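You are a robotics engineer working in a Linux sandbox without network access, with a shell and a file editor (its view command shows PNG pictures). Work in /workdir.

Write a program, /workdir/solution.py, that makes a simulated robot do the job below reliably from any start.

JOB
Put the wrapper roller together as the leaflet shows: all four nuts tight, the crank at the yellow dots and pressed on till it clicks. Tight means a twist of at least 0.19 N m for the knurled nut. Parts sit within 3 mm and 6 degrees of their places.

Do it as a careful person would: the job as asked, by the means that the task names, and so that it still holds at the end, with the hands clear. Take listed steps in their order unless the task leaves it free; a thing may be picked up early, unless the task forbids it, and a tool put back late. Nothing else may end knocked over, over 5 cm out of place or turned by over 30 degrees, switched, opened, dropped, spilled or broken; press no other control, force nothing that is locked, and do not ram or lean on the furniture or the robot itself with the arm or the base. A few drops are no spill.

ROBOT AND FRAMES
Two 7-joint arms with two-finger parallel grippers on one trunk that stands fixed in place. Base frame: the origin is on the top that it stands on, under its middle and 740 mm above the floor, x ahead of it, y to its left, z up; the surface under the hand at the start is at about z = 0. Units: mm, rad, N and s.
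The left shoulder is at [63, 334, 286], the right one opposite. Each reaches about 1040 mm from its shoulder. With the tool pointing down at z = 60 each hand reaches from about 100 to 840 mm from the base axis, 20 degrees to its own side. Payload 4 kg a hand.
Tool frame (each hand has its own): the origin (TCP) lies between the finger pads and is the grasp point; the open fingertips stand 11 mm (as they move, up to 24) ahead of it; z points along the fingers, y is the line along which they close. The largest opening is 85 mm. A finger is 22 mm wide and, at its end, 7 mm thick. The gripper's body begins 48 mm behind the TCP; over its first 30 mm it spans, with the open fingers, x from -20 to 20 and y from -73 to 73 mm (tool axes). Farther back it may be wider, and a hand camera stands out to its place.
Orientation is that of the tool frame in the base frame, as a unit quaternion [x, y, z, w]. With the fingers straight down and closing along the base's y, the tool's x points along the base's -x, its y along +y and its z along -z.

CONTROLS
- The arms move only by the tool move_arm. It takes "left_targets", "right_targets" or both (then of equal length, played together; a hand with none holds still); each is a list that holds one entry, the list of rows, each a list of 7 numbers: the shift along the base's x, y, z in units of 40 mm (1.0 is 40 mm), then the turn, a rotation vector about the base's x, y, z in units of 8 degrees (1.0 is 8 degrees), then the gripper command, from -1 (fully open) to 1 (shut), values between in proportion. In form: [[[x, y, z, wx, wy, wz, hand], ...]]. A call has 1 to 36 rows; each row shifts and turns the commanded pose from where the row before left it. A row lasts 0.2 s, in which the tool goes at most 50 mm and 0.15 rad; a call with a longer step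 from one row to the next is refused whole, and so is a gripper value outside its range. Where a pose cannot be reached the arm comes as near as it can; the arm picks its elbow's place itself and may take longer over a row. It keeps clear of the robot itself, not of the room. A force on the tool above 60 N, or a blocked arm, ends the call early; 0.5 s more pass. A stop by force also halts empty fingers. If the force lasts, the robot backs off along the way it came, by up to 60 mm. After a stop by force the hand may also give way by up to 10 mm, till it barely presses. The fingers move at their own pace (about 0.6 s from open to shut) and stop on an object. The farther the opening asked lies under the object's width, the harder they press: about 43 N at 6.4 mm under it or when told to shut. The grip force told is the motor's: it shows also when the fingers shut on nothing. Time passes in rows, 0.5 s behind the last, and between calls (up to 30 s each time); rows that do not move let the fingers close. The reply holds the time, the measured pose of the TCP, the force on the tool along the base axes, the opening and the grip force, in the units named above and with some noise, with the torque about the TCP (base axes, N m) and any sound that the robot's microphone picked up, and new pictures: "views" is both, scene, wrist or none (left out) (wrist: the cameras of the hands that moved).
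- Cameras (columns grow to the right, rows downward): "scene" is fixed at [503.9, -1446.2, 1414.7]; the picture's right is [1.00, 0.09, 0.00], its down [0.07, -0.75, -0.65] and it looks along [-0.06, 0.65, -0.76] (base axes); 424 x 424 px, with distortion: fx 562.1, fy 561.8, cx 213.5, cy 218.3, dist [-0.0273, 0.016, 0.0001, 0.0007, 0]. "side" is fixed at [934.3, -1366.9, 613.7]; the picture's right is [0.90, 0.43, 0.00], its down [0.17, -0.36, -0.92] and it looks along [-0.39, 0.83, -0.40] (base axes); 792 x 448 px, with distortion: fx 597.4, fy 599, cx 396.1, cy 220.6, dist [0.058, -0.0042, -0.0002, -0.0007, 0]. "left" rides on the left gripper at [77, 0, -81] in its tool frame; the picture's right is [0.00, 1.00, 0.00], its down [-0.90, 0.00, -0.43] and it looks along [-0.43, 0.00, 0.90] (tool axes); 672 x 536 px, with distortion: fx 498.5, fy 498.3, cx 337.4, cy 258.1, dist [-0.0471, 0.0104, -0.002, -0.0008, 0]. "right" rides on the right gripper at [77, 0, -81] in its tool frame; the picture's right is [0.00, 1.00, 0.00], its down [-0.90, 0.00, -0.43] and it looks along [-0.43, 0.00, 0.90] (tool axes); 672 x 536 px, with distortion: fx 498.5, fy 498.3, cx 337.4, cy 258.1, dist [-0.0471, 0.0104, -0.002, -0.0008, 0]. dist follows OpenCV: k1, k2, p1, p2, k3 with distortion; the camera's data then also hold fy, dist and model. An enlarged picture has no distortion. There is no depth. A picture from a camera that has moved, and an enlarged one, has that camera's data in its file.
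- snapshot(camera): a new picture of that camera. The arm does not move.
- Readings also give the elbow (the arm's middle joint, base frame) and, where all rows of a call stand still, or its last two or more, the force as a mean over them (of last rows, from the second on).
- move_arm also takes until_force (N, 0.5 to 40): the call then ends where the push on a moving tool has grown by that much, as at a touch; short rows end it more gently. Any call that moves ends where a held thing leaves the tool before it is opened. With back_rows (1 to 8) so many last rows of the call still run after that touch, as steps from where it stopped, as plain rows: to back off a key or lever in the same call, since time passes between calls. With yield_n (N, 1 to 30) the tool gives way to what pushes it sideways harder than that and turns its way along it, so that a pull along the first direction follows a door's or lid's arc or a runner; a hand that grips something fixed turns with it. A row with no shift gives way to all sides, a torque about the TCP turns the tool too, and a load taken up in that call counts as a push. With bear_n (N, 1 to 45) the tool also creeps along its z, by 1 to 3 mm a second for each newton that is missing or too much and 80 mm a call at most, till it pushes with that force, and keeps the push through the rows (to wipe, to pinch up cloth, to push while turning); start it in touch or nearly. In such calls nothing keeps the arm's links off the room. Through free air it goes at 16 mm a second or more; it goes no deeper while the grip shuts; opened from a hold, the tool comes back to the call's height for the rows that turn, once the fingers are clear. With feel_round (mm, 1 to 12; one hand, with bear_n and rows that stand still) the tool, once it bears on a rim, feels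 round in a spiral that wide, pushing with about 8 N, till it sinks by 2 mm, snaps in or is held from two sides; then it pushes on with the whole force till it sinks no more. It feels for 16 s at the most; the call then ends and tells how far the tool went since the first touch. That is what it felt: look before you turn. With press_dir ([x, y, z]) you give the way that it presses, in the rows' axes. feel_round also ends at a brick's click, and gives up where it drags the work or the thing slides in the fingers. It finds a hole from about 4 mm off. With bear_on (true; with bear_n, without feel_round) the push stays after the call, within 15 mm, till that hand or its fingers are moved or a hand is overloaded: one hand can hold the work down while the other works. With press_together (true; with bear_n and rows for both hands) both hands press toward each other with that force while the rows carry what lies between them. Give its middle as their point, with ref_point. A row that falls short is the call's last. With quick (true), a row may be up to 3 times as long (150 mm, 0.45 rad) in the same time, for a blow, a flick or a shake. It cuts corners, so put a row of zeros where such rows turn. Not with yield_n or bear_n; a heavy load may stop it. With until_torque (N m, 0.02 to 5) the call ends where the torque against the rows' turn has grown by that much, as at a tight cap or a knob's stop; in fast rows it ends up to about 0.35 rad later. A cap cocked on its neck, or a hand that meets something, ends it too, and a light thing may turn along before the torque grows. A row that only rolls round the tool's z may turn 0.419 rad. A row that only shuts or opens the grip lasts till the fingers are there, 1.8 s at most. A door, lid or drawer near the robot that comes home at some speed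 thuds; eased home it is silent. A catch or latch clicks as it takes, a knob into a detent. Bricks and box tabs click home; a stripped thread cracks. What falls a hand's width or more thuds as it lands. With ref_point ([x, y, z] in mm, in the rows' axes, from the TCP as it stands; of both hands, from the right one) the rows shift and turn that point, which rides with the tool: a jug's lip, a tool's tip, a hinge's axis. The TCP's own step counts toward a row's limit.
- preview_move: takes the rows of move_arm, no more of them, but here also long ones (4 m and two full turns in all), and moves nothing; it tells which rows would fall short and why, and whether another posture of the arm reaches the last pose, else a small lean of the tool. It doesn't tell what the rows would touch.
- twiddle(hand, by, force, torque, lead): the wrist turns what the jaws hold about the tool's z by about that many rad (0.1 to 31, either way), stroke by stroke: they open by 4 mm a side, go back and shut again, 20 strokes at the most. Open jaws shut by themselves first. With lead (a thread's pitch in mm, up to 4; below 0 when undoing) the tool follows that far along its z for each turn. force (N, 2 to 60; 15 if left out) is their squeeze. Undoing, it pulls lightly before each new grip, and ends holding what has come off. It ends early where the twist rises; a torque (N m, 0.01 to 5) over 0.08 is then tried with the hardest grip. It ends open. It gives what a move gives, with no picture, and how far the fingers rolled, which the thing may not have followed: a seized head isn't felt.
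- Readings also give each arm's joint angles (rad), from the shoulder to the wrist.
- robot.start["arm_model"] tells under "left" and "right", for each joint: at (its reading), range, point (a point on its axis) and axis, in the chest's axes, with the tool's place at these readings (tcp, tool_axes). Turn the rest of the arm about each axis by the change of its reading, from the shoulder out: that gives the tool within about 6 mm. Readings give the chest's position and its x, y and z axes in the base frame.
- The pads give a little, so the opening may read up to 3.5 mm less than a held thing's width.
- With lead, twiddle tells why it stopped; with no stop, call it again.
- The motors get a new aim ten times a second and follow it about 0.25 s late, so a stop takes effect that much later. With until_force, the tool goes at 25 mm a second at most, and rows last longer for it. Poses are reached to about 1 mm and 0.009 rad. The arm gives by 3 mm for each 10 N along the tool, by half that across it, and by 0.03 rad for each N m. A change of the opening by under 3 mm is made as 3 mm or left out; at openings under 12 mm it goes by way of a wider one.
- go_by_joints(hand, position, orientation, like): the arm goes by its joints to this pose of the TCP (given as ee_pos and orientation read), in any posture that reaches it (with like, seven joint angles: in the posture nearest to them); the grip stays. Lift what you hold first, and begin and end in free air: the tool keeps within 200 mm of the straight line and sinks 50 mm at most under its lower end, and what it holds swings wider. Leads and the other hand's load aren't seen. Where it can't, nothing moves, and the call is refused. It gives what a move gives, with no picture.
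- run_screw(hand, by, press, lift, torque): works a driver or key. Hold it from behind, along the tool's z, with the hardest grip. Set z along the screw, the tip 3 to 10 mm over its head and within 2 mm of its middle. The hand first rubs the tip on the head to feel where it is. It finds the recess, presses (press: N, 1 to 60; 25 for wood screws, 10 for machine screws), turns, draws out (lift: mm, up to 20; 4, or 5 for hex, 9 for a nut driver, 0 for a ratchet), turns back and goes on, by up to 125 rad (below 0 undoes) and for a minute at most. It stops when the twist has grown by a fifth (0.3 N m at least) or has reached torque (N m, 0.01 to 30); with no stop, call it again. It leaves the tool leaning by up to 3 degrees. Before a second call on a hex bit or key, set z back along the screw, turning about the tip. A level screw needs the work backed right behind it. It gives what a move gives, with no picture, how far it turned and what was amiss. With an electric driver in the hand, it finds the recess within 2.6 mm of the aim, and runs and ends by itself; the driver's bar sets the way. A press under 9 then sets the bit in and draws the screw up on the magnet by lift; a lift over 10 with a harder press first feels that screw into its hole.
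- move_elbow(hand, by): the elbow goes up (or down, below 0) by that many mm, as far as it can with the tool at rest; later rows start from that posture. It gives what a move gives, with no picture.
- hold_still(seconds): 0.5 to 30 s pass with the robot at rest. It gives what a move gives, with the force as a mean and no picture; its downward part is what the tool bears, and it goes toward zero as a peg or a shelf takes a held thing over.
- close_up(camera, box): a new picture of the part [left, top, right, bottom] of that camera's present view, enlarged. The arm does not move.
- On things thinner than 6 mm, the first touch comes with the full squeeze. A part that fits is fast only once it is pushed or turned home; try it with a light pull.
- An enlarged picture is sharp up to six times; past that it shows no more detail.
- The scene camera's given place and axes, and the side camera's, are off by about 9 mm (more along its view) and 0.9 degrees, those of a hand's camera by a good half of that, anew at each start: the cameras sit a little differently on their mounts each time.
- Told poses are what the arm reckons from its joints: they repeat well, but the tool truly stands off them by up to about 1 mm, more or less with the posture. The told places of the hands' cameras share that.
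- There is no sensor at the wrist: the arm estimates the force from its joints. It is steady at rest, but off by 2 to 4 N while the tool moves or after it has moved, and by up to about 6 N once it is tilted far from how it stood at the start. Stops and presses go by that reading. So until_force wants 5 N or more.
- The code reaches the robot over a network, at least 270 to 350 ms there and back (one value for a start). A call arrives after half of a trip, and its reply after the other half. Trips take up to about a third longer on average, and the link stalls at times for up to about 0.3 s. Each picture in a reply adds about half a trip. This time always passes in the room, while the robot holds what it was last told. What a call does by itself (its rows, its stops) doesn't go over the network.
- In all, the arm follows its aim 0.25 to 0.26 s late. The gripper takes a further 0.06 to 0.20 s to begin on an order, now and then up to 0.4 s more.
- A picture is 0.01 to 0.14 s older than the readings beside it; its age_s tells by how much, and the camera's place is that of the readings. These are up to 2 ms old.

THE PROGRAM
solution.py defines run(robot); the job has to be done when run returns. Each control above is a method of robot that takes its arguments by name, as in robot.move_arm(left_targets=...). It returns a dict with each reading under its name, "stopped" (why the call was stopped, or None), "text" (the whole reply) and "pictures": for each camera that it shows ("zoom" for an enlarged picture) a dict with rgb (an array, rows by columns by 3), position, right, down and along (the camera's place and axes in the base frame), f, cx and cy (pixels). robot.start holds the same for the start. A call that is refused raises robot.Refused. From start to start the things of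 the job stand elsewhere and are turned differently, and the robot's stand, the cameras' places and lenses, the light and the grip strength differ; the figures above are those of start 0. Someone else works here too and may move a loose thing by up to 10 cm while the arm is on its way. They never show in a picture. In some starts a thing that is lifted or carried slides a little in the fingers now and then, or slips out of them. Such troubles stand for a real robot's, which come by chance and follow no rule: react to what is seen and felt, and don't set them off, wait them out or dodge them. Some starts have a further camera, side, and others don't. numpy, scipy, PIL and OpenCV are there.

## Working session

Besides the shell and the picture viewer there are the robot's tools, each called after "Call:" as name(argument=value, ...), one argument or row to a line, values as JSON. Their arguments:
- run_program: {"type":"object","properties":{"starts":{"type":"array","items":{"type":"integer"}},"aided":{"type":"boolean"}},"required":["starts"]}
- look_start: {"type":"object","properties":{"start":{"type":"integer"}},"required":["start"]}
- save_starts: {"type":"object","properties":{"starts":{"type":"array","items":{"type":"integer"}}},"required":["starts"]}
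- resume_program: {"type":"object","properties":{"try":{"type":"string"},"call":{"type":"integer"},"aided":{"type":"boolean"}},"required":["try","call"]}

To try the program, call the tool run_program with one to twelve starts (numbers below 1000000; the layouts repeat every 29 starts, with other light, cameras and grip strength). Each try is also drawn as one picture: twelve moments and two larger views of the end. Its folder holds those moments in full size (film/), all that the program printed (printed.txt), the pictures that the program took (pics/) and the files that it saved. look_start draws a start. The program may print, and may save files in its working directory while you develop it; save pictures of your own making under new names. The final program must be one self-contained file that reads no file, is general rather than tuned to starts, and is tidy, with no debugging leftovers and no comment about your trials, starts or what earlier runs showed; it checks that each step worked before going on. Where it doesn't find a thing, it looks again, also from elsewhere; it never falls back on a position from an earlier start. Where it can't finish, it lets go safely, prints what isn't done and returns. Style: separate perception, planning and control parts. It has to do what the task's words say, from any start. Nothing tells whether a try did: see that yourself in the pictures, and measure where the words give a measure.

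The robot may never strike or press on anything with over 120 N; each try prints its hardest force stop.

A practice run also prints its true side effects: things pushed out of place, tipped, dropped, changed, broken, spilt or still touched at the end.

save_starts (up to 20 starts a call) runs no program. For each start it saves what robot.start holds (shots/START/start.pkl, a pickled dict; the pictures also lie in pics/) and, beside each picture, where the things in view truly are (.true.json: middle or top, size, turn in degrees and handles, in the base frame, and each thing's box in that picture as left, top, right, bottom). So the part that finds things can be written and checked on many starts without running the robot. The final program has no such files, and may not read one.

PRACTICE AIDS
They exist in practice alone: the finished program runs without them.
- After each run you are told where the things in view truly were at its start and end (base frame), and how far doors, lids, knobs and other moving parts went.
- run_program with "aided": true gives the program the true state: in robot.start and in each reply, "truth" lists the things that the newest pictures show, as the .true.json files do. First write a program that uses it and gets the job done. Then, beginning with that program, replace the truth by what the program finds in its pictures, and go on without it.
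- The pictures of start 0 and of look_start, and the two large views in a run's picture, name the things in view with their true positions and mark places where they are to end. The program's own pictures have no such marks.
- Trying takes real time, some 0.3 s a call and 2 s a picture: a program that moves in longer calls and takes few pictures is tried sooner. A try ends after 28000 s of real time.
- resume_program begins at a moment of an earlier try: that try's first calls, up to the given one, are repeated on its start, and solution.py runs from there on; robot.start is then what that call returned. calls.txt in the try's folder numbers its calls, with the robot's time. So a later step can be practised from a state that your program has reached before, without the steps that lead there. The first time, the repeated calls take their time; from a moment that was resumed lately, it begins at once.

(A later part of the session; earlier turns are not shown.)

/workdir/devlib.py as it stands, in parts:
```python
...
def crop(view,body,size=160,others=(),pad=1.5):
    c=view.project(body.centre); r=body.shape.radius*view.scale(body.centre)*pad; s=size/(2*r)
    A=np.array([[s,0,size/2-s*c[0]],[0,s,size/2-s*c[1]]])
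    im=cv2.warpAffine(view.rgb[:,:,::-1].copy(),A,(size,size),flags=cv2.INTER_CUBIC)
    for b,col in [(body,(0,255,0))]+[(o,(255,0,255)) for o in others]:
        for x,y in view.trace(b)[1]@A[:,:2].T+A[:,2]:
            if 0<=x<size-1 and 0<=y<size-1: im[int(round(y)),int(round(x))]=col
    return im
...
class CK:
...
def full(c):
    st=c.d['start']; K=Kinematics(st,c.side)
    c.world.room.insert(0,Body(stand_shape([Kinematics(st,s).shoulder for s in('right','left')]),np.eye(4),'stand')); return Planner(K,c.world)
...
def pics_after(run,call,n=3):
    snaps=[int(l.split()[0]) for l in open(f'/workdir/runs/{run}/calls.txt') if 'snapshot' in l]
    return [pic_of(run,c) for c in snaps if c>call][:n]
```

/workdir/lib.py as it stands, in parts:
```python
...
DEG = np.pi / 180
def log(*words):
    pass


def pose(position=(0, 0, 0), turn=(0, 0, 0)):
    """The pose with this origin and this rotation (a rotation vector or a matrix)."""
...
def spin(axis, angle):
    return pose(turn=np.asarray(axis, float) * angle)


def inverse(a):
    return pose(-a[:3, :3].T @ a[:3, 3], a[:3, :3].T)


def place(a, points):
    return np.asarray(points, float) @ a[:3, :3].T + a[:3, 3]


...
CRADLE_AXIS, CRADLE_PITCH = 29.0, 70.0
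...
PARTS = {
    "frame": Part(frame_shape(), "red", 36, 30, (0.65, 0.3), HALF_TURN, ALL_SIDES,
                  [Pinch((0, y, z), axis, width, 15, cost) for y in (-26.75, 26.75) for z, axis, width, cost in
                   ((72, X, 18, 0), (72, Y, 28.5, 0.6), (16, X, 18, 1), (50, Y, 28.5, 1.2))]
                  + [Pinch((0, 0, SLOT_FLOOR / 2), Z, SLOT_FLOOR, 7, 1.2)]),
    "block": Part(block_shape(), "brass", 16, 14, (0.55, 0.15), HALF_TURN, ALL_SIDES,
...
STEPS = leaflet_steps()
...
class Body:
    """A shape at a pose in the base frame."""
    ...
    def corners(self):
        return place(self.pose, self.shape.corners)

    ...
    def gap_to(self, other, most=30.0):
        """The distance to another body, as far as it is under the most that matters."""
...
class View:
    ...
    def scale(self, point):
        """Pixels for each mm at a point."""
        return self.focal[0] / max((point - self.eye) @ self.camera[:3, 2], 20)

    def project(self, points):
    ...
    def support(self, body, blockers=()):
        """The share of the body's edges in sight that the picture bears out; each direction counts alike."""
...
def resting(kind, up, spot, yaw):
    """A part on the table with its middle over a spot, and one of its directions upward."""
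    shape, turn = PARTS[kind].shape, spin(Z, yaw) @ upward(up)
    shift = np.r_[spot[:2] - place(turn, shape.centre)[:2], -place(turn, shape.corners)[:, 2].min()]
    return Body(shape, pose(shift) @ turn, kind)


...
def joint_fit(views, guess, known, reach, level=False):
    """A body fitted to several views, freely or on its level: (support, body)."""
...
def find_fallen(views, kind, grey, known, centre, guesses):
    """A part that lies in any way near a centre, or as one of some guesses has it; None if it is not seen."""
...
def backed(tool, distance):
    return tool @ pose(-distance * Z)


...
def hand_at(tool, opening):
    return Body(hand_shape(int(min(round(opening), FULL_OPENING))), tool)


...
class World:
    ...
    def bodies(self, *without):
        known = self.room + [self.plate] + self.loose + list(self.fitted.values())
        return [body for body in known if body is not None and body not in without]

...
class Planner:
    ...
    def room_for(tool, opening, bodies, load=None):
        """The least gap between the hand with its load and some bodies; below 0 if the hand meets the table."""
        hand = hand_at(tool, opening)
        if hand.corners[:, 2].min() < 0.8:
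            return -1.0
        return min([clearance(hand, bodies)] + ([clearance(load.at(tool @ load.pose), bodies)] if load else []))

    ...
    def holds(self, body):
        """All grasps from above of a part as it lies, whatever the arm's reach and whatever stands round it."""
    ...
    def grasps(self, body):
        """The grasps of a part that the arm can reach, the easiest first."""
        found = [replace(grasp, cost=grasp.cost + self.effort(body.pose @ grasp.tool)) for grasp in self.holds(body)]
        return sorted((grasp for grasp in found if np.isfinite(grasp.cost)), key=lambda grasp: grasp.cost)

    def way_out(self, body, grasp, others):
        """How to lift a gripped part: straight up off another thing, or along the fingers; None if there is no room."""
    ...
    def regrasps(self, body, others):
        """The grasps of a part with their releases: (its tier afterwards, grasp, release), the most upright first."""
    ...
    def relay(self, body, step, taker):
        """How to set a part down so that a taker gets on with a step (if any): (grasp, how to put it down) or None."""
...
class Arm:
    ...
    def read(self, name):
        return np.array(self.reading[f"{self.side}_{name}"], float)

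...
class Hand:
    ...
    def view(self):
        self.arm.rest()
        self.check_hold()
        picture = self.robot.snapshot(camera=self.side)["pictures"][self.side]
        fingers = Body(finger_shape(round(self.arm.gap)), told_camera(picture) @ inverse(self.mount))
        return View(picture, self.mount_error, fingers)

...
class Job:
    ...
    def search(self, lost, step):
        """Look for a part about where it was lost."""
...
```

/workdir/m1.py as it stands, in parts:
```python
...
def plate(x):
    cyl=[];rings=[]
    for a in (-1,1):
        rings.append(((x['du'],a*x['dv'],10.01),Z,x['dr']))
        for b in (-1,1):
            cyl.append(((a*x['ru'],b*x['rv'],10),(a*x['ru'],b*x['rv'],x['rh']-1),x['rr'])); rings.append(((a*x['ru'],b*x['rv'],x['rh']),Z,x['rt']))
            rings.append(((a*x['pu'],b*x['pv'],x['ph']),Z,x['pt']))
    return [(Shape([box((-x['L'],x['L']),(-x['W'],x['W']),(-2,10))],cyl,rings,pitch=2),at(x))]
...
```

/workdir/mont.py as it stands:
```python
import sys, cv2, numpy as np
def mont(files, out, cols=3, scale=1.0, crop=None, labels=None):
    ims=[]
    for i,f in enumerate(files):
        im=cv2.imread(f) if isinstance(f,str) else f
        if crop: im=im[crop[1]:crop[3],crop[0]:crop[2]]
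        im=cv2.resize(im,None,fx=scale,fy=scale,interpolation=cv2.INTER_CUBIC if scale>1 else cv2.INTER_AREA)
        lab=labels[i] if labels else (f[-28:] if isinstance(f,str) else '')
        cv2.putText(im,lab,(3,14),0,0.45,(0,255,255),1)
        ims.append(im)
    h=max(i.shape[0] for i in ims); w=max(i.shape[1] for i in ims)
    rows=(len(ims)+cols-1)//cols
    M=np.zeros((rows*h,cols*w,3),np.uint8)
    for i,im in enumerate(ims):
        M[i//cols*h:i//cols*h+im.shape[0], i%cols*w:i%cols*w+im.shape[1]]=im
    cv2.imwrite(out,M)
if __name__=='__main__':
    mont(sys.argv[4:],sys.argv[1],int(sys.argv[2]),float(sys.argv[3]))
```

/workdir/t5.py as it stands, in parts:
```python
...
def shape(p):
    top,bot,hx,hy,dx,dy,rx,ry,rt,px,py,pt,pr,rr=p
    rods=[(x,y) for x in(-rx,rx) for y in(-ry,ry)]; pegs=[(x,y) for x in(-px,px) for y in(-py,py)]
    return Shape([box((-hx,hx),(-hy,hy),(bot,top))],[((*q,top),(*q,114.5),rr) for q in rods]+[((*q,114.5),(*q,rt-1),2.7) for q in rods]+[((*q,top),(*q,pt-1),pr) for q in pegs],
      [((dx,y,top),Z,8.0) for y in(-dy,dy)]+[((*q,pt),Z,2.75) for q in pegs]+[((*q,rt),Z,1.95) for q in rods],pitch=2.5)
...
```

```bash
cd /workdir && export OMP_NUM_THREADS=1 OPENBLAS_NUM_THREADS=1 && grep -n "def block_shape" -A12 src/b_models.py; grep -n "calibrated" runs/045_start1009/log.txt; grep -A2 -E "put down block" runs/045_start1009/log.txt | grep -E "CHECK|put" | cut -c1-70 | tail -12; cat > t31.py <<'E'
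from devlib import *
import lib,time,sys,re
R='045_start1009'
L=open(f'runs/{R}/log.txt').read().split('\n'); ims=[];labs=[]
ev=[(int(re.search(r'CHECKPOINT e(\d+)',L[i-1]).group(1)),l) for i,l in enumerate(L) if l.startswith('  fallen block') and 'CHECKPOINT e' in L[i-1]]
for e,l in ev[-5:-1]:
    c=CK(f'{R}/ck_e{e}.pkl'); full(c); vs=[c.view(f) for f in pics_after(R,e)]
    g=re.match(r'  fallen block ([\d.]+) \[(.*?)\] \[(.*?)\]',l); p=np.array(g.group(2).split(),float); up=np.array(g.group(3).split(),float).round()
    best={}
    for u in ([Z,-Z] if abs(up[2])>.5 else [Y,-Y]):
        s,b=max((joint_fit(vs,resting('block',u,p,y*DEG),c.world.bodies(),3) for y in range(0,360,15)),key=lambda q:q[0]); best[tuple(u)]=(s,b)
        print(e,u,round(s,2),b.centre,[round(v.support(b),2) for v in vs])
    b=max(best.values(),key=lambda q:q[0])[1]
    for v in vs:
        ims.append(crop(v,b,200,pad=1.2)); labs.append(f'{e} {up}')
        cc=v.project(b.centre); r=b.shape.radius*v.scale(b.centre)*1.2; s=100/r
        ims.append(cv2.warpAffine(v.rgb[:,:,::-1].copy(),np.array([[s,0,100-s*cc[0]],[0,s,100-s*cc[1]]]),(200,200),flags=cv2.INTER_CUBIC)); labs.append('')
mont(ims,'v/a.png',6,1,labels=labs)
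E
timeout 500 python3 t31.py
```

```text
38:def block_shape():
39-    cheek = prism((-13, 13), [(5.4, 0), (12, 0), (12, BLOCK_HEIGHT), (7.4, BLOCK_HEIGHT), (5.4, BLOCK_HEIGHT - 3)])
40-    flanges = [f for pair in mirrored(box((9.75, 13), (12, 16.5), (0, BLOCK_HEIGHT)), Y) for f in mirrored(pair, X)]
41-    return Shape(mirrored(cheek, Y) + flanges + [box((-13, 13), (-5.4, 5.4), (0, BLOCK_AXIS - 5))], pitch=1.2)
42-
43-
44-def bar_shape():
45-    return Shape([box((-9, 9), (-41, 41), (0, BAR_HEIGHT))],
46-                 rings=[((0, y, z), Z, 4.0) for y in (-ROD_Y, ROD_Y) for z in (0, BAR_HEIGHT)])
47-
48-
49-def nut_shape():
50-    """A knurled disc on a collar."""
3:calibrated [ 5.86 -2.02  3.51] [0.95 0.92 0.81 0.82 0.95 0.76] [ 357.66 -244.15   -0.03]
  put down block [ 509.63 -410.38   16.5 ] [0. 1. 0.] False False [-0.
== CHECKPOINT e973 call 973 t 2041.7 real 2516
  put down block [ 410.56 -608.33   16.5 ] [0. 0. 1.] True False [ 0.1
== CHECKPOINT e1009 call 1009 t 2119.8 real 2563
  put down block [ 583.87 -435.15   16.5 ] [0. 0. 1.] True False [-0.0
== CHECKPOINT e1047 call 1047 t 2219.5 real 2667
  put down block [ 435.32 -583.59   16.5 ] [ 0. -1.  0.] True False [ 
== CHECKPOINT e1088 call 1088 t 2306.5 real 2723
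  put down block [ 509.63 -410.38   16.5 ] [0. 1. 0.] True False [0.47
== CHECKPOINT e1126 call 1126 t 2381.6 real 2766
  put down block [ 410.56 -608.33   16.5 ] [0. 0. 1.] True False [-0.1
== CHECKPOINT e1164 call 1164 t 2457.5 real 2807
1009 [0. 0. 1.] 0.47 [ 410.9  -608.17   15.63] [0.47, 0.43, 0.51]
1009 [-0. -0. -1.] 0.59 [ 411.11 -608.11   15.85] [0.61, 0.5, 0.65]
1047 [0. 0. 1.] 0.43 [ 584.44 -435.29   16.25] [0.42, 0.43, 0.46]
1047 [-0. -0. -1.] 0.61 [ 584.33 -435.3    16.09] [0.58, 0.63, 0.62]
1088 [0. 1. 0.] 0.76 [ 435.72 -584.47   15.53] [0.8, 0.71, 0.77]
1088 [-0. -1. -0.] 0.76 [ 435.72 -584.47   15.53] [0.8, 0.71, 0.77]
1126 [0. 1. 0.] 0.74 [ 510.6  -411.38   16.34] [0.85, 0.64, 0.72]
1126 [-0. -1. -0.] 0.74 [ 510.6  -411.38   16.34] [0.85, 0.64, 0.72]
```

View /workdir/v/a.png

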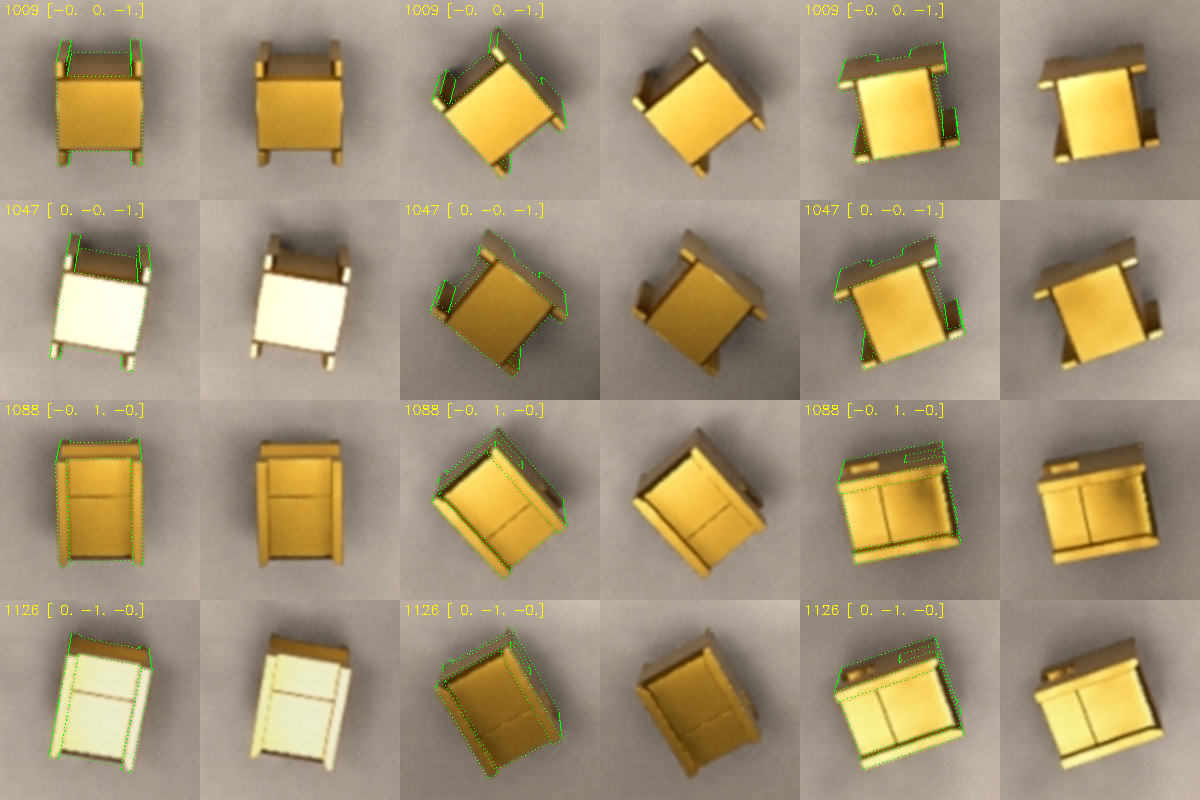

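```bash
cd /workdir && export OMP_NUM_THREADS=1 OPENBLAS_NUM_THREADS=1 && grep -n "^BLOCK" src/b_models.py; cat > t32.py <<'E'
from devlib import *
import lib,time,sys,re
R='045_start1009'; ims=[]
def raw(v,b,n):
    cc=v.project(b.centre); r=b.shape.radius*v.scale(b.centre)*1.05; s=n/2/r
    im=cv2.warpAffine(v.rgb[:,:,::-1].copy(),np.array([[s,0,n/2-s*cc[0]],[0,s,n/2-s*cc[1]]]),(n,n),flags=cv2.INTER_CUBIC)
    return (255*(im/255)**0.7).astype(np.uint8)
for e,p in ((1088,(435.7,-584.5,0)),(1126,(510.6,-411.4,0))):
    c=CK(f'{R}/ck_e{e}.pkl'); full(c); vs=[c.view(f) for f in pics_after(R,e,5)]; p=np.array(p)
    fits=sorted((joint_fit(vs[:3],resting('block',Y,p,y*DEG),c.world.bodies(),3) for y in range(0,360,15)),key=lambda q:-q[0])
    b=fits[0][1]; s2,b2=next(f for f in fits if f[1].pose[:3,2]@b.pose[:3,2]<-.9); print(e,fits[0][0],s2,[round(v.support(b),2) for v in vs],[round(v.support(b2),2) for v in vs])
    ims+=[raw(v,b,300) for v in vs[1:4]]
    if e==1126: ims+=[crop(v,b,300,pad=1.05) for v in vs[1:4]]
mont(ims,'v/a.png',3,1)
E
timeout 500 python3 t32.py
```

```text
14:BLOCK_HEIGHT, BLOCK_AXIS = 33.0, 25.6
1088 0.7604765372439384 0.7512830392262732 [0.81, 0.71, 0.77, 0.0, 0.0] [0.71, 0.74, 0.8, 0.0, 0.0]
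1126 0.7312310478363724 0.7261746873135566 [0.85, 0.64, 0.71, 0.34, 0.0] [0.73, 0.69, 0.77, 0.62, 0.0]
```

View /workdir/v/a.png

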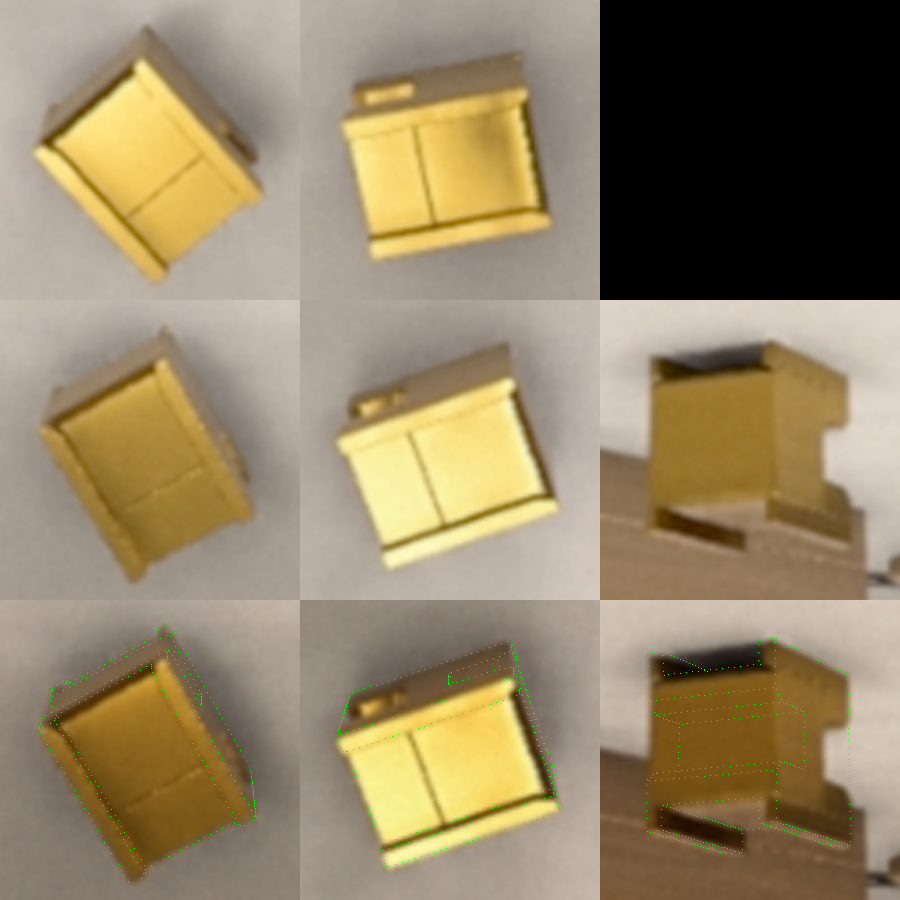

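```bash
cd /workdir && export OMP_NUM_THREADS=1 OPENBLAS_NUM_THREADS=1 && grep -n "class Shape" -A78 src/a_geometry.py; for s in 1010 1013 1014 1005; do grep -A1 -E "can't be gripped|STEP dotted frame|STEP dotted front nut" runs/045_start$s/log.txt | grep -E "CHECK|STEP" | head -2; done; grep -n "def cradle_shape" -A10 src/b_models.py;  grep -n "def roller_shape" -A8 src/b_models.py
```

```text
105:class Shape:
106-    """A rigid thing made of convex blocks and cylinders, with the edges that a camera may see.
107-
108-    A cylinder is (one end, the other end, radius); a ring is a drawn circle (centre, axis, radius).
109-    """
110-
111-    def __init__(self, blocks=(), cylinders=(), rings=(), pitch=1.5):
112-        self.cylinders = [(np.array(a, float), np.array(b, float), r) for a, b, r in cylinders]
113-        self.pitch = pitch
114-        self.pieces = list(blocks) + [
115-            np.vstack([circle(end, unit(b - a), r, 16)[0] for end in (a, b)]) for a, b, r in self.cylinders]
116-        faces = [np.unique(ConvexHull(piece).equations.round(6), axis=0) for piece in self.pieces]
117-        self.planes = np.tile([0, 0, 0, -1.0], (len(faces), max(map(len, faces)), 1))
118-        for planes, face in zip(self.planes, faces):
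119-            planes[:len(face)] = face
120-        self.corners = np.vstack(self.pieces)
121-        self.centre = (self.corners.min(0) + self.corners.max(0)) / 2
122-        self.radius = norm(self.corners - self.centre).max()
123-        self.middles = np.array([piece.mean(0) for piece in self.pieces])
124-        self.radii = np.array([norm(piece - piece.mean(0)).max() for piece in self.pieces])
125-        lines = [line for piece, face in zip(blocks, faces) for line in self._creases(piece, face)]
126-        lines += [circle(np.array(c, float), axis, r, max(12, int(2 * np.pi * r / pitch))) for c, axis, r in rings]
127-        self.points = np.vstack([p for p, _ in lines] + [np.zeros((0, 3))])
128-        self.directions = np.vstack([d for _, d in lines] + [np.zeros((0, 3))])
129-
130-    def _samples(self, a, b):
131-        count = max(1, int(norm(b - a) / self.pitch))
132-        share = (np.arange(count)[:, None] + 0.5) / count
133-        return a + share * (b - a), np.tile(unit(b - a), (count, 1))
134-
135-    def _creases(self, piece, face):
136-        """Samples of a block's edges, without those that lie flat against another block."""
137-        touching = np.abs(piece @ face[:, :3].T + face[:, 3]) < 1e-3
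138-        for i, j in itertools.combinations(range(len(piece)), 2):
139-            if np.sum(touching[i] & touching[j]) >= 2:
140-                points, directions = self._samples(piece[i], piece[j])
141-                probes = circle(np.zeros(3), directions[0], 0.1, 25)[0]
142-                filled = (self.distance((points[:, None] + probes).reshape(-1, 3)) < 0).reshape(-1, 25).sum(1)
143-                keep = (np.abs(filled - 12.5) > 1.2) & (filled < 23)
144-                yield points[keep], directions[keep]
145-
146-    @functools.cached_property
147-    def skin(self):
148-        """Points spread over the surface, for tests of clearance."""
149-        spacing, layers = np.clip(2.5 * self.pitch, 4, 14), []
150-        for piece in self.pieces:
151-            for a, b, c in piece[ConvexHull(piece).simplices]:
152-                count = int(max(norm(b - a), norm(c - a), norm(c - b)) / spacing) + 1
153-                i, j = np.array([(i, j) for i in range(count + 1) for j in range(count + 1 - i)]).T[..., None] / count
154-                layers.append(a + i * (b - a) + j * (c - a))
155-        points = np.vstack([self.corners] + layers)
156-        return points[np.unique(np.round(points / (0.7 * spacing)), axis=0, return_index=True)[1]]
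157-
158-    def distance(self, points):
159-        """A lower bound of how far points lie outside; below 0 inside."""
160-        return (self.planes[..., :3] @ points.T + self.planes[..., 3:]).max(1).min(0)
161-
162-    def hides(self, eye, points, margin=-0.15):
163-        """Which points the shape, grown by a margin, hides from an eye."""
164-        normals = self.planes[..., :3]
165-        height = normals @ eye + self.planes[..., 3] - margin * norm(normals)
166-        rate = normals @ (points - eye).T
167-        rate[np.abs(rate) < 1e-9] = 1e-9
168-        crossing = -height[..., None] / rate
169-        enter = np.where(rate < 0, crossing, 0).max(1)
170-        leave = np.where(rate > 0, crossing, 1).min(1)
171-        return (enter < np.minimum(leave, 1)).any(0)
172-
173-    def edges(self, eye):
174-        """The edge samples that an eye sees, with the flanks of the cylinders: (points, directions)."""
175-        lines = [(self.points, self.directions)]
176-        for a, b, radius in self.cylinders:
177-            axis = unit(b - a)
178-            toward = eye - a - axis * ((eye - a) @ axis)
179-            cosine = radius / max(norm(toward), 1.01 * radius)
180-            for side in (-1, 1):
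181-                out = radius * (cosine * unit(toward) + side * np.sqrt(1 - cosine ** 2) * np.cross(axis, unit(toward)))
182-                lines.append(self._samples(a + out, b + out))
183-        points, directions = np.vstack([p for p, _ in lines]), np.vstack([d for _, d in lines])
STEP dotted frame call 89
== CHECKPOINT e620 call 620 t 1290.9 real 1840
STEP dotted frame call 70
== CHECKPOINT e207 call 207 t 364.7 real 457
STEP dotted frame call 287
STEP dotted frame call 83
STEP dotted front nut call 979
75:def cradle_shape():
76-    """The rollers' cradle, about the table point midway between them."""
77-    half = CRADLE_PITCH / 2
78-    walls = [box((79.5, 91), (-half - 24.5, half + 24.5), (8, CRADLE_AXIS - 5))]
79-    walls += [box((79.5, 91), ys, (CRADLE_AXIS - 5, 32))
80-              for ys in ((-half - 24.5, -half - 6.2), (6.2 - half, half - 6.2), (half + 6.2, half + 24.5))]
81-    return Shape([box((-100, 100), (-half - 24.5, half + 24.5), (0, 8))] + [w for p in walls for w in mirrored(p, X)],
82-                 pitch=2.5)
83-
84-
85-PLATE, CRADLE = plate_shape(), cradle_shape()
60:def roller_shape(end):
61-    """A roller about its axis; its gear is at -x."""
62-    return Shape(cylinders=[(-69 * X, 69 * X, 16), (-100 * X, (end - 1) * X, 5), (-109 * X, -100 * X, 16.5)],
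63-                 rings=[(x * X, X, r) for x, r in ((-69.3, 16), (69.3, 16), (end, 4), (-100, 16.5), (-109, 16.5))])
64-
65-
66-def crank_shape():
67-    """The crank as it hangs, about the mouth of its hub."""
68-    low = -CRANK_THROW * Z
```

```bash
cd /workdir && export OMP_NUM_THREADS=1 OPENBLAS_NUM_THREADS=1 && cat > t33.py <<'E'
from devlib import *
import lib,time,sys,re,collections
lib.log=print
def why(P,b):
    W=P.world; o=W.bodies(b); H=list(P.holds(b)); G=P.grasps(b); cnt=collections.Counter()
    print(b.kind,place(inverse(W.plate.pose),b.centre),'holds',len(H),'reach',len(G),'near',[(x.kind,round(x.gap_to(b,80))) for x in o if x.gap_to(b,80)<80])
    for g in G:
        t=b.pose@g.tool; op=min(g.width+9,85)
        bad=[x.kind for x in o if min(P.room_for(backed(t,d),op,[x]) for d in (0,30,65))<2]
        if hand_at(t,op).corners[:,2].min()<.8: bad=['table']
        if not bad: bad=['self'] if hand_at(t,op).gap_to(b)<=.5 else ['OK' if P.way_out(b,g,o) else 'wayout']
        cnt[(g.width,tuple(bad))]+=1
    print(cnt)
if __name__=='__main__':
    c=CK('045_start1010/ck_e620.pkl'); P=full(c); W=c.world
    b=find_fallen([c.view(f) for f in pics_after('045_start1010',620)],'block',c.grey,W.bodies(),np.array([717,-463,0.]),[]); W.loose.append(b); why(P,b)
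    print([ (t,round(g.cost,1),r.rest) for t,g,r in P.regrasps(b,W.bodies(b))]); t0=time.time(); print(P.relay(b,STEPS[6],P),time.time()-t0, P.relay(b,None,P) is not None)
    c=CK('045_start1013/ck_e207.pkl'); P=full(c); W=c.world
    b=Body(PARTS['drive roller'].shape,pose((424.2,-175,16.3))@spin(Z,-45*DEG),'drive roller')
    b=find_fallen([c.view(f) for f in pics_after('045_start1013',207)],'drive roller',c.grey,W.bodies(),b.centre*(1,1,0),[b]); W.loose.append(b); why(P,b)
    print(place(inverse(W.plate.pose),[x for x in W.room if x.kind=='cradle'][0].centre),CRADLE_PITCH,CRADLE_AXIS, inverse(W.plate.pose)@b.pose)
    mont([c.view(f).rgb[:,:,::-1].copy() for f in pics_after('045_start1013',207,2)],'v/a.png',2,.8)
E
timeout 500 python3 t33.py
```

```text
  fallen block 0.76 [ 717.5  -463.71   13.04] [1. 0. 0.]
block [309.43 198.77  12.93] holds 52 reach 32 near [('crank', 7)]
Counter({(33, ('crank',)): 30, (33, ('table',)): 2})
[]
None 0.6103274822235107 False
  fallen drive roller 0.65 [ 423.89 -174.96   16.43] [0. 0. 1.]
drive roller [-0.44 95.59 16.48] holds 78 reach 78 near [('cradle', -2), ('plate', 0), ('pressure roller', 74), ('ramp', 31), ('ramp', 68), ('frame', 38), ('frame', 38), ('block', 65), ('block', 65)]
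Counter({(32, ('cradle', 'plate')): 38, (32, ('cradle', 'plate', 'frame')): 30, (32, ('table',)): 6, (32, ('cradle', 'plate', 'ramp', 'frame')): 4})
[ -5.73 170.24  16.  ] 70.0 29.0 [[ 1.    0.    0.   -5.44]
 [-0.    1.    0.   95.6 ]
 [ 0.    0.    1.   16.48]
 [ 0.    0.    0.    1.  ]]
```

View /workdir/v/a.png

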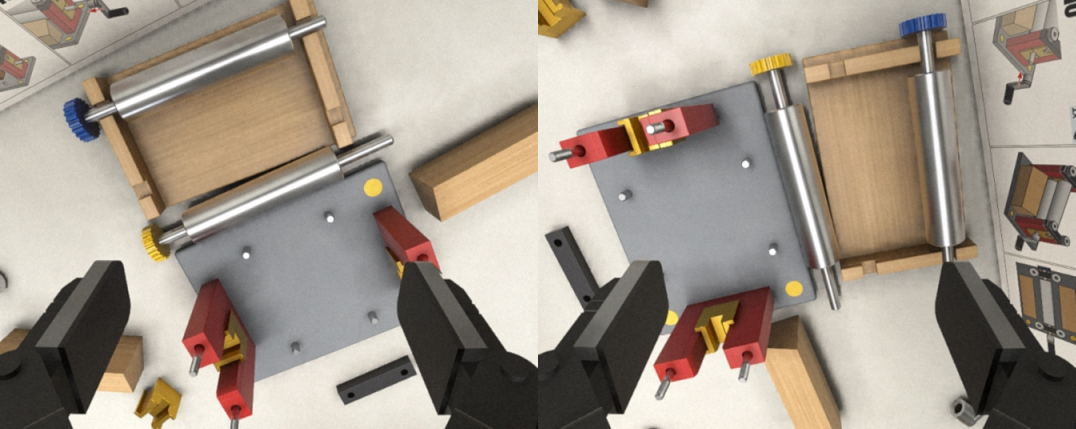

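```bash
cd /workdir && cat src/f_control.py; sed -n 8,104p src/a_geometry.py | grep -E "^def |\"\"\""; grep -n "class Pinch" -B1 -A10 src/b_models.py; cat t15.py
```

```text
# ======================================================================================
# CONTROL: moving one arm and its gripper
# ======================================================================================

class Setback(Exception):
    """A step did not work out; it may be tried again."""


class Lost(Setback):
    """A part is not where it was last thought to be; it should lie near there, and may have fallen."""

    def __init__(self, message, body, fallen=True):
        super().__init__(f"the {body.kind} {message}")
        self.body, self.fallen = body, fallen


class Arm:
    """One arm: what it last read, where it was told to be, and its moves."""

    def __init__(self, robot, side):
        self.robot, self.side = robot, side
        self.reading = robot.start
        self.kinematics = Kinematics(robot.start, side)
        self.aim = self.tool
        self.command = -1.0
        self.heard = ""

    def _call(self, control, **arguments):
        try:
            self.reading = getattr(self.robot, control)(**arguments)
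        except self.robot.Refused as refusal:
            raise Setback(f"{control} was refused: {refusal}")
        self.heard += str(self.reading.get("heard") or "")
        if self.reading.get("heard"): log("   HEARD", self.reading["heard"])
        return self.reading["stopped"]

    def read(self, name):
        return np.array(self.reading[f"{self.side}_{name}"], float)

    @property
    def tool(self):
        return pose(self.read("ee_pos"), Rotation.from_quat(self.read("orientation")).as_matrix())

    @property
    def gap(self):
        return float(self.read("finger_gap"))

    def _rows(self, path, stride=np.inf, turn=np.inf, sink=np.inf):
        """Rows that shift and turn by no more than is given; down among the things, they sink less."""
        rows = []
        for a, b in zip([self.aim] + path, path):
            shift, rotation = b[:3, 3] - a[:3, 3], rotation_between(a, b)
            descent = min(a[2, 3], 2 * ROD_TOP) - b[2, 3]
            count = int(np.ceil(max(1, norm(shift) / stride, norm(rotation) / turn, descent / sink)))
            rows += [[*(shift / count / 40).tolist(), *(rotation / count / (8 * DEG)).tolist(), self.command]] * count
        return rows

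    def _play(self, rows, **options):
        return self._call("move_arm", **{f"{self.side}_targets": [rows]}, **options)

    def _stay(self, count, **options):
        return self._play([[0.0] * 6 + [self.command]] * count, **options)

    def reaches(self, path):
        """Whether the robot says that it can follow a path from where it is."""
        try:
            reply = self.robot.preview_move(**{f"{self.side}_targets": [self._rows(path)]})
        except self.robot.Refused:
            return False
        if "fall short" in reply["text"]: log("   preview", reply["text"][:300])
        return "fall short" not in reply["text"]

    def follow(self, path, stride=44.0, **options):
        """Go through some poses; gives the reason if it was stopped."""
        rows, stopped = self._rows(path, stride, 0.14, 12), None
        for first in range(0, len(rows), 36):
            stopped = stopped or self._play(rows[first:first + 36], **options)
        self.aim = path[-1]
        if stopped: log("   stopped", stopped)
        if stopped or norm(self.tool[:3, 3] - self.aim[:3, 3]) > 5:
            self.rest()
            self.aim = self.tool
        return stopped

    def rest(self, seconds=0.5):
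        self._call("hold_still", seconds=seconds)

    def settle(self, goal):
        """Creep up on a pose nearby until the readings agree with it."""
        self.follow([nudged(self.aim, pose_error(self.tool, goal), self.aim[:3, 3])] * 3, 8)
        for _ in range(3):
            error = pose_error(self.tool, goal)
            if norm(error[:2]) < 0.45 and abs(error[2]) < 0.7 and norm(error[3:]) < 0.4 * DEG:
                break
            self.follow([nudged(self.aim, 0.7 * error, self.aim[:3, 3])] * 3, 8)

    def feel(self, way, width, force=8):
        """Bear on a rim and feel round for the opening."""
        self._stay(2, bear_n=force, feel_round=width, press_dir=way.tolist())
        log("   feel", self.reading["stopped"])
        self.rest()
        self.aim = self.tool

    def bear(self, way, force):
        """Push along a way with a force."""
        self._stay(3, bear_n=force, press_dir=way.tolist())
        self.rest()
        self.aim = self.tool

    def open_to(self, opening):
        self.command = float(np.clip(1 - 2 * opening / FULL_OPENING, -1, 1))
        self._stay(1)

    def screw(self, angle, torque):
        """Turn a nut down, stroke by stroke; gives how far the fingers rolled and why they stopped."""
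        stopped = self._call("twiddle", hand=self.side, by=angle, force=15, torque=torque, lead=THREAD_PITCH)
        self.aim = self.tool
        return float(self.reading.get("fingers rolled", 0)), stopped or ""

    def straighten(self):
        """Raise the elbow if it has sagged to one side; the tool stays where it is."""
        arm = self.kinematics
        sag = arm.shoulder[2] + arm.upper_arm * np.cos(arm.droop(self.aim)) - self.read("elbow")[2]
        if sag > 30:
            self._call("move_elbow", hand=self.side, by=float(sag))
            log("   elbow", sag, self.read("joint angles"), self.reading["stopped"])

    @property
    def flipped(self):
        """Whether the arm reaches over its own back, where its first joints come to their ends."""
        return self.read("joint angles")[1] < 0 < self.kinematics.droop(self.aim) - 0.1

    def take_posture(self, joints):
        """Go by the joints into a posture; gives whether it got there."""
        goal = self.kinematics.forward(joints)[0]
        try:
            stopped = self._call("go_by_joints", hand=self.side, position=goal[:3, 3].tolist(), like=joints.tolist(),
                                 orientation=Rotation.from_matrix(goal[:3, :3]).as_quat().tolist())
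        except Setback:
            log("   refused")
            return False
        self.aim = self.tool
        return not stopped
def log(*words):
def pose(position=(0, 0, 0), turn=(0, 0, 0)):
    """The pose with this origin and this rotation (a rotation vector or a matrix)."""
def spin(axis, angle):
def inverse(a):
def place(a, points):
def rotation_between(a, b):
    """The rotation vector, in the base's axes, that turns pose a into pose b."""
def pose_error(a, b):
    """The shift and the turn that take pose a to pose b."""
def heading(a):
def wrap(angle):
def norm(v):
def unit(v):
def nudged(a, step, about):
    """Pose a, turned by step[3:] about a point and shifted by step[:3]."""
def across(axis):
    """Two unit vectors at right angles to an axis and to each other."""
def circle(centre, axis, radius, count):
    """Points on a circle, and its direction at each."""
def box(xs, ys, zs):
def prism(xs, profile):
    """A convex (y, z) profile drawn out along x."""
def mirrored(corners, axis):
93-@dataclass
94:class Pinch:
95-    """Where a part may be gripped: the jaws close along an axis and reach down past a point by some depth."""
96-    point: tuple
97-    axis: np.ndarray
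98-    width: float
99-    depth: float
100-    cost: float = 0.0
101-
102-
103-@dataclass
104-class Part:
from devlib import *
import sys,time
def case(seed):
    rng=np.random.default_rng(seed); i=int(rng.choice([0,1,2,3,5,6,8,9,10,11,12,13,14,15,16])); step=STEPS[i]; kind=step.kind
    s=int(rng.choice([0,1,2,3,4,5,6,7,9,10,11,13,20,21])); K,W=truth_world(s); P=Planner(K,W)
    for t in STEPS[:i+1]:
        c=[b for b in W.loose if b.kind==t.kind]
        if c: W.loose.remove(c[0])
        if t is not step: W.fitted[t.name]=Body(PARTS[t.kind].shape,W.plate.pose@t.seat,t.kind)
    tiers=PARTS[kind].tiers
    while True:
        tier=tiers[rng.integers(len(tiers))]; up=tier[rng.integers(len(tier))]; x,y=rng.uniform(-160,160),rng.uniform(-130,230)
        b=resting(kind,up,place(W.plate.pose,(x,y,0)),rng.uniform(0,6.3))
        if abs(x)<100 and abs(y)<78: b=b.at(pose((0,0,14.6))@b.pose)
        elif abs(x)<80 and abs(y-165)<58: b=b.at(pose((0,0,8.3))@b.pose)
        if clearance(b,W.bodies())>0 and all(o.gap_to(b)>0 for o in W.bodies()): break
    W.loose.append(b); return s,step,P,W,b,(round(x),round(y)),up
if __name__=='__main__':
  for seed in range(int(sys.argv[1]),int(sys.argv[2])):
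    s,step,P,W,b,xy,up=case(seed); t0=time.time(); o=W.bodies(b)
    r='direct' if P.direct(b,step,o) else 'regrasp' if next(P.regrasps(b,o),None) else 'blocker' if P.blockers(b) else 'FAIL'
    print(seed,r,step.name,xy,up.round(1),round(time.time()-t0),flush=True)
```

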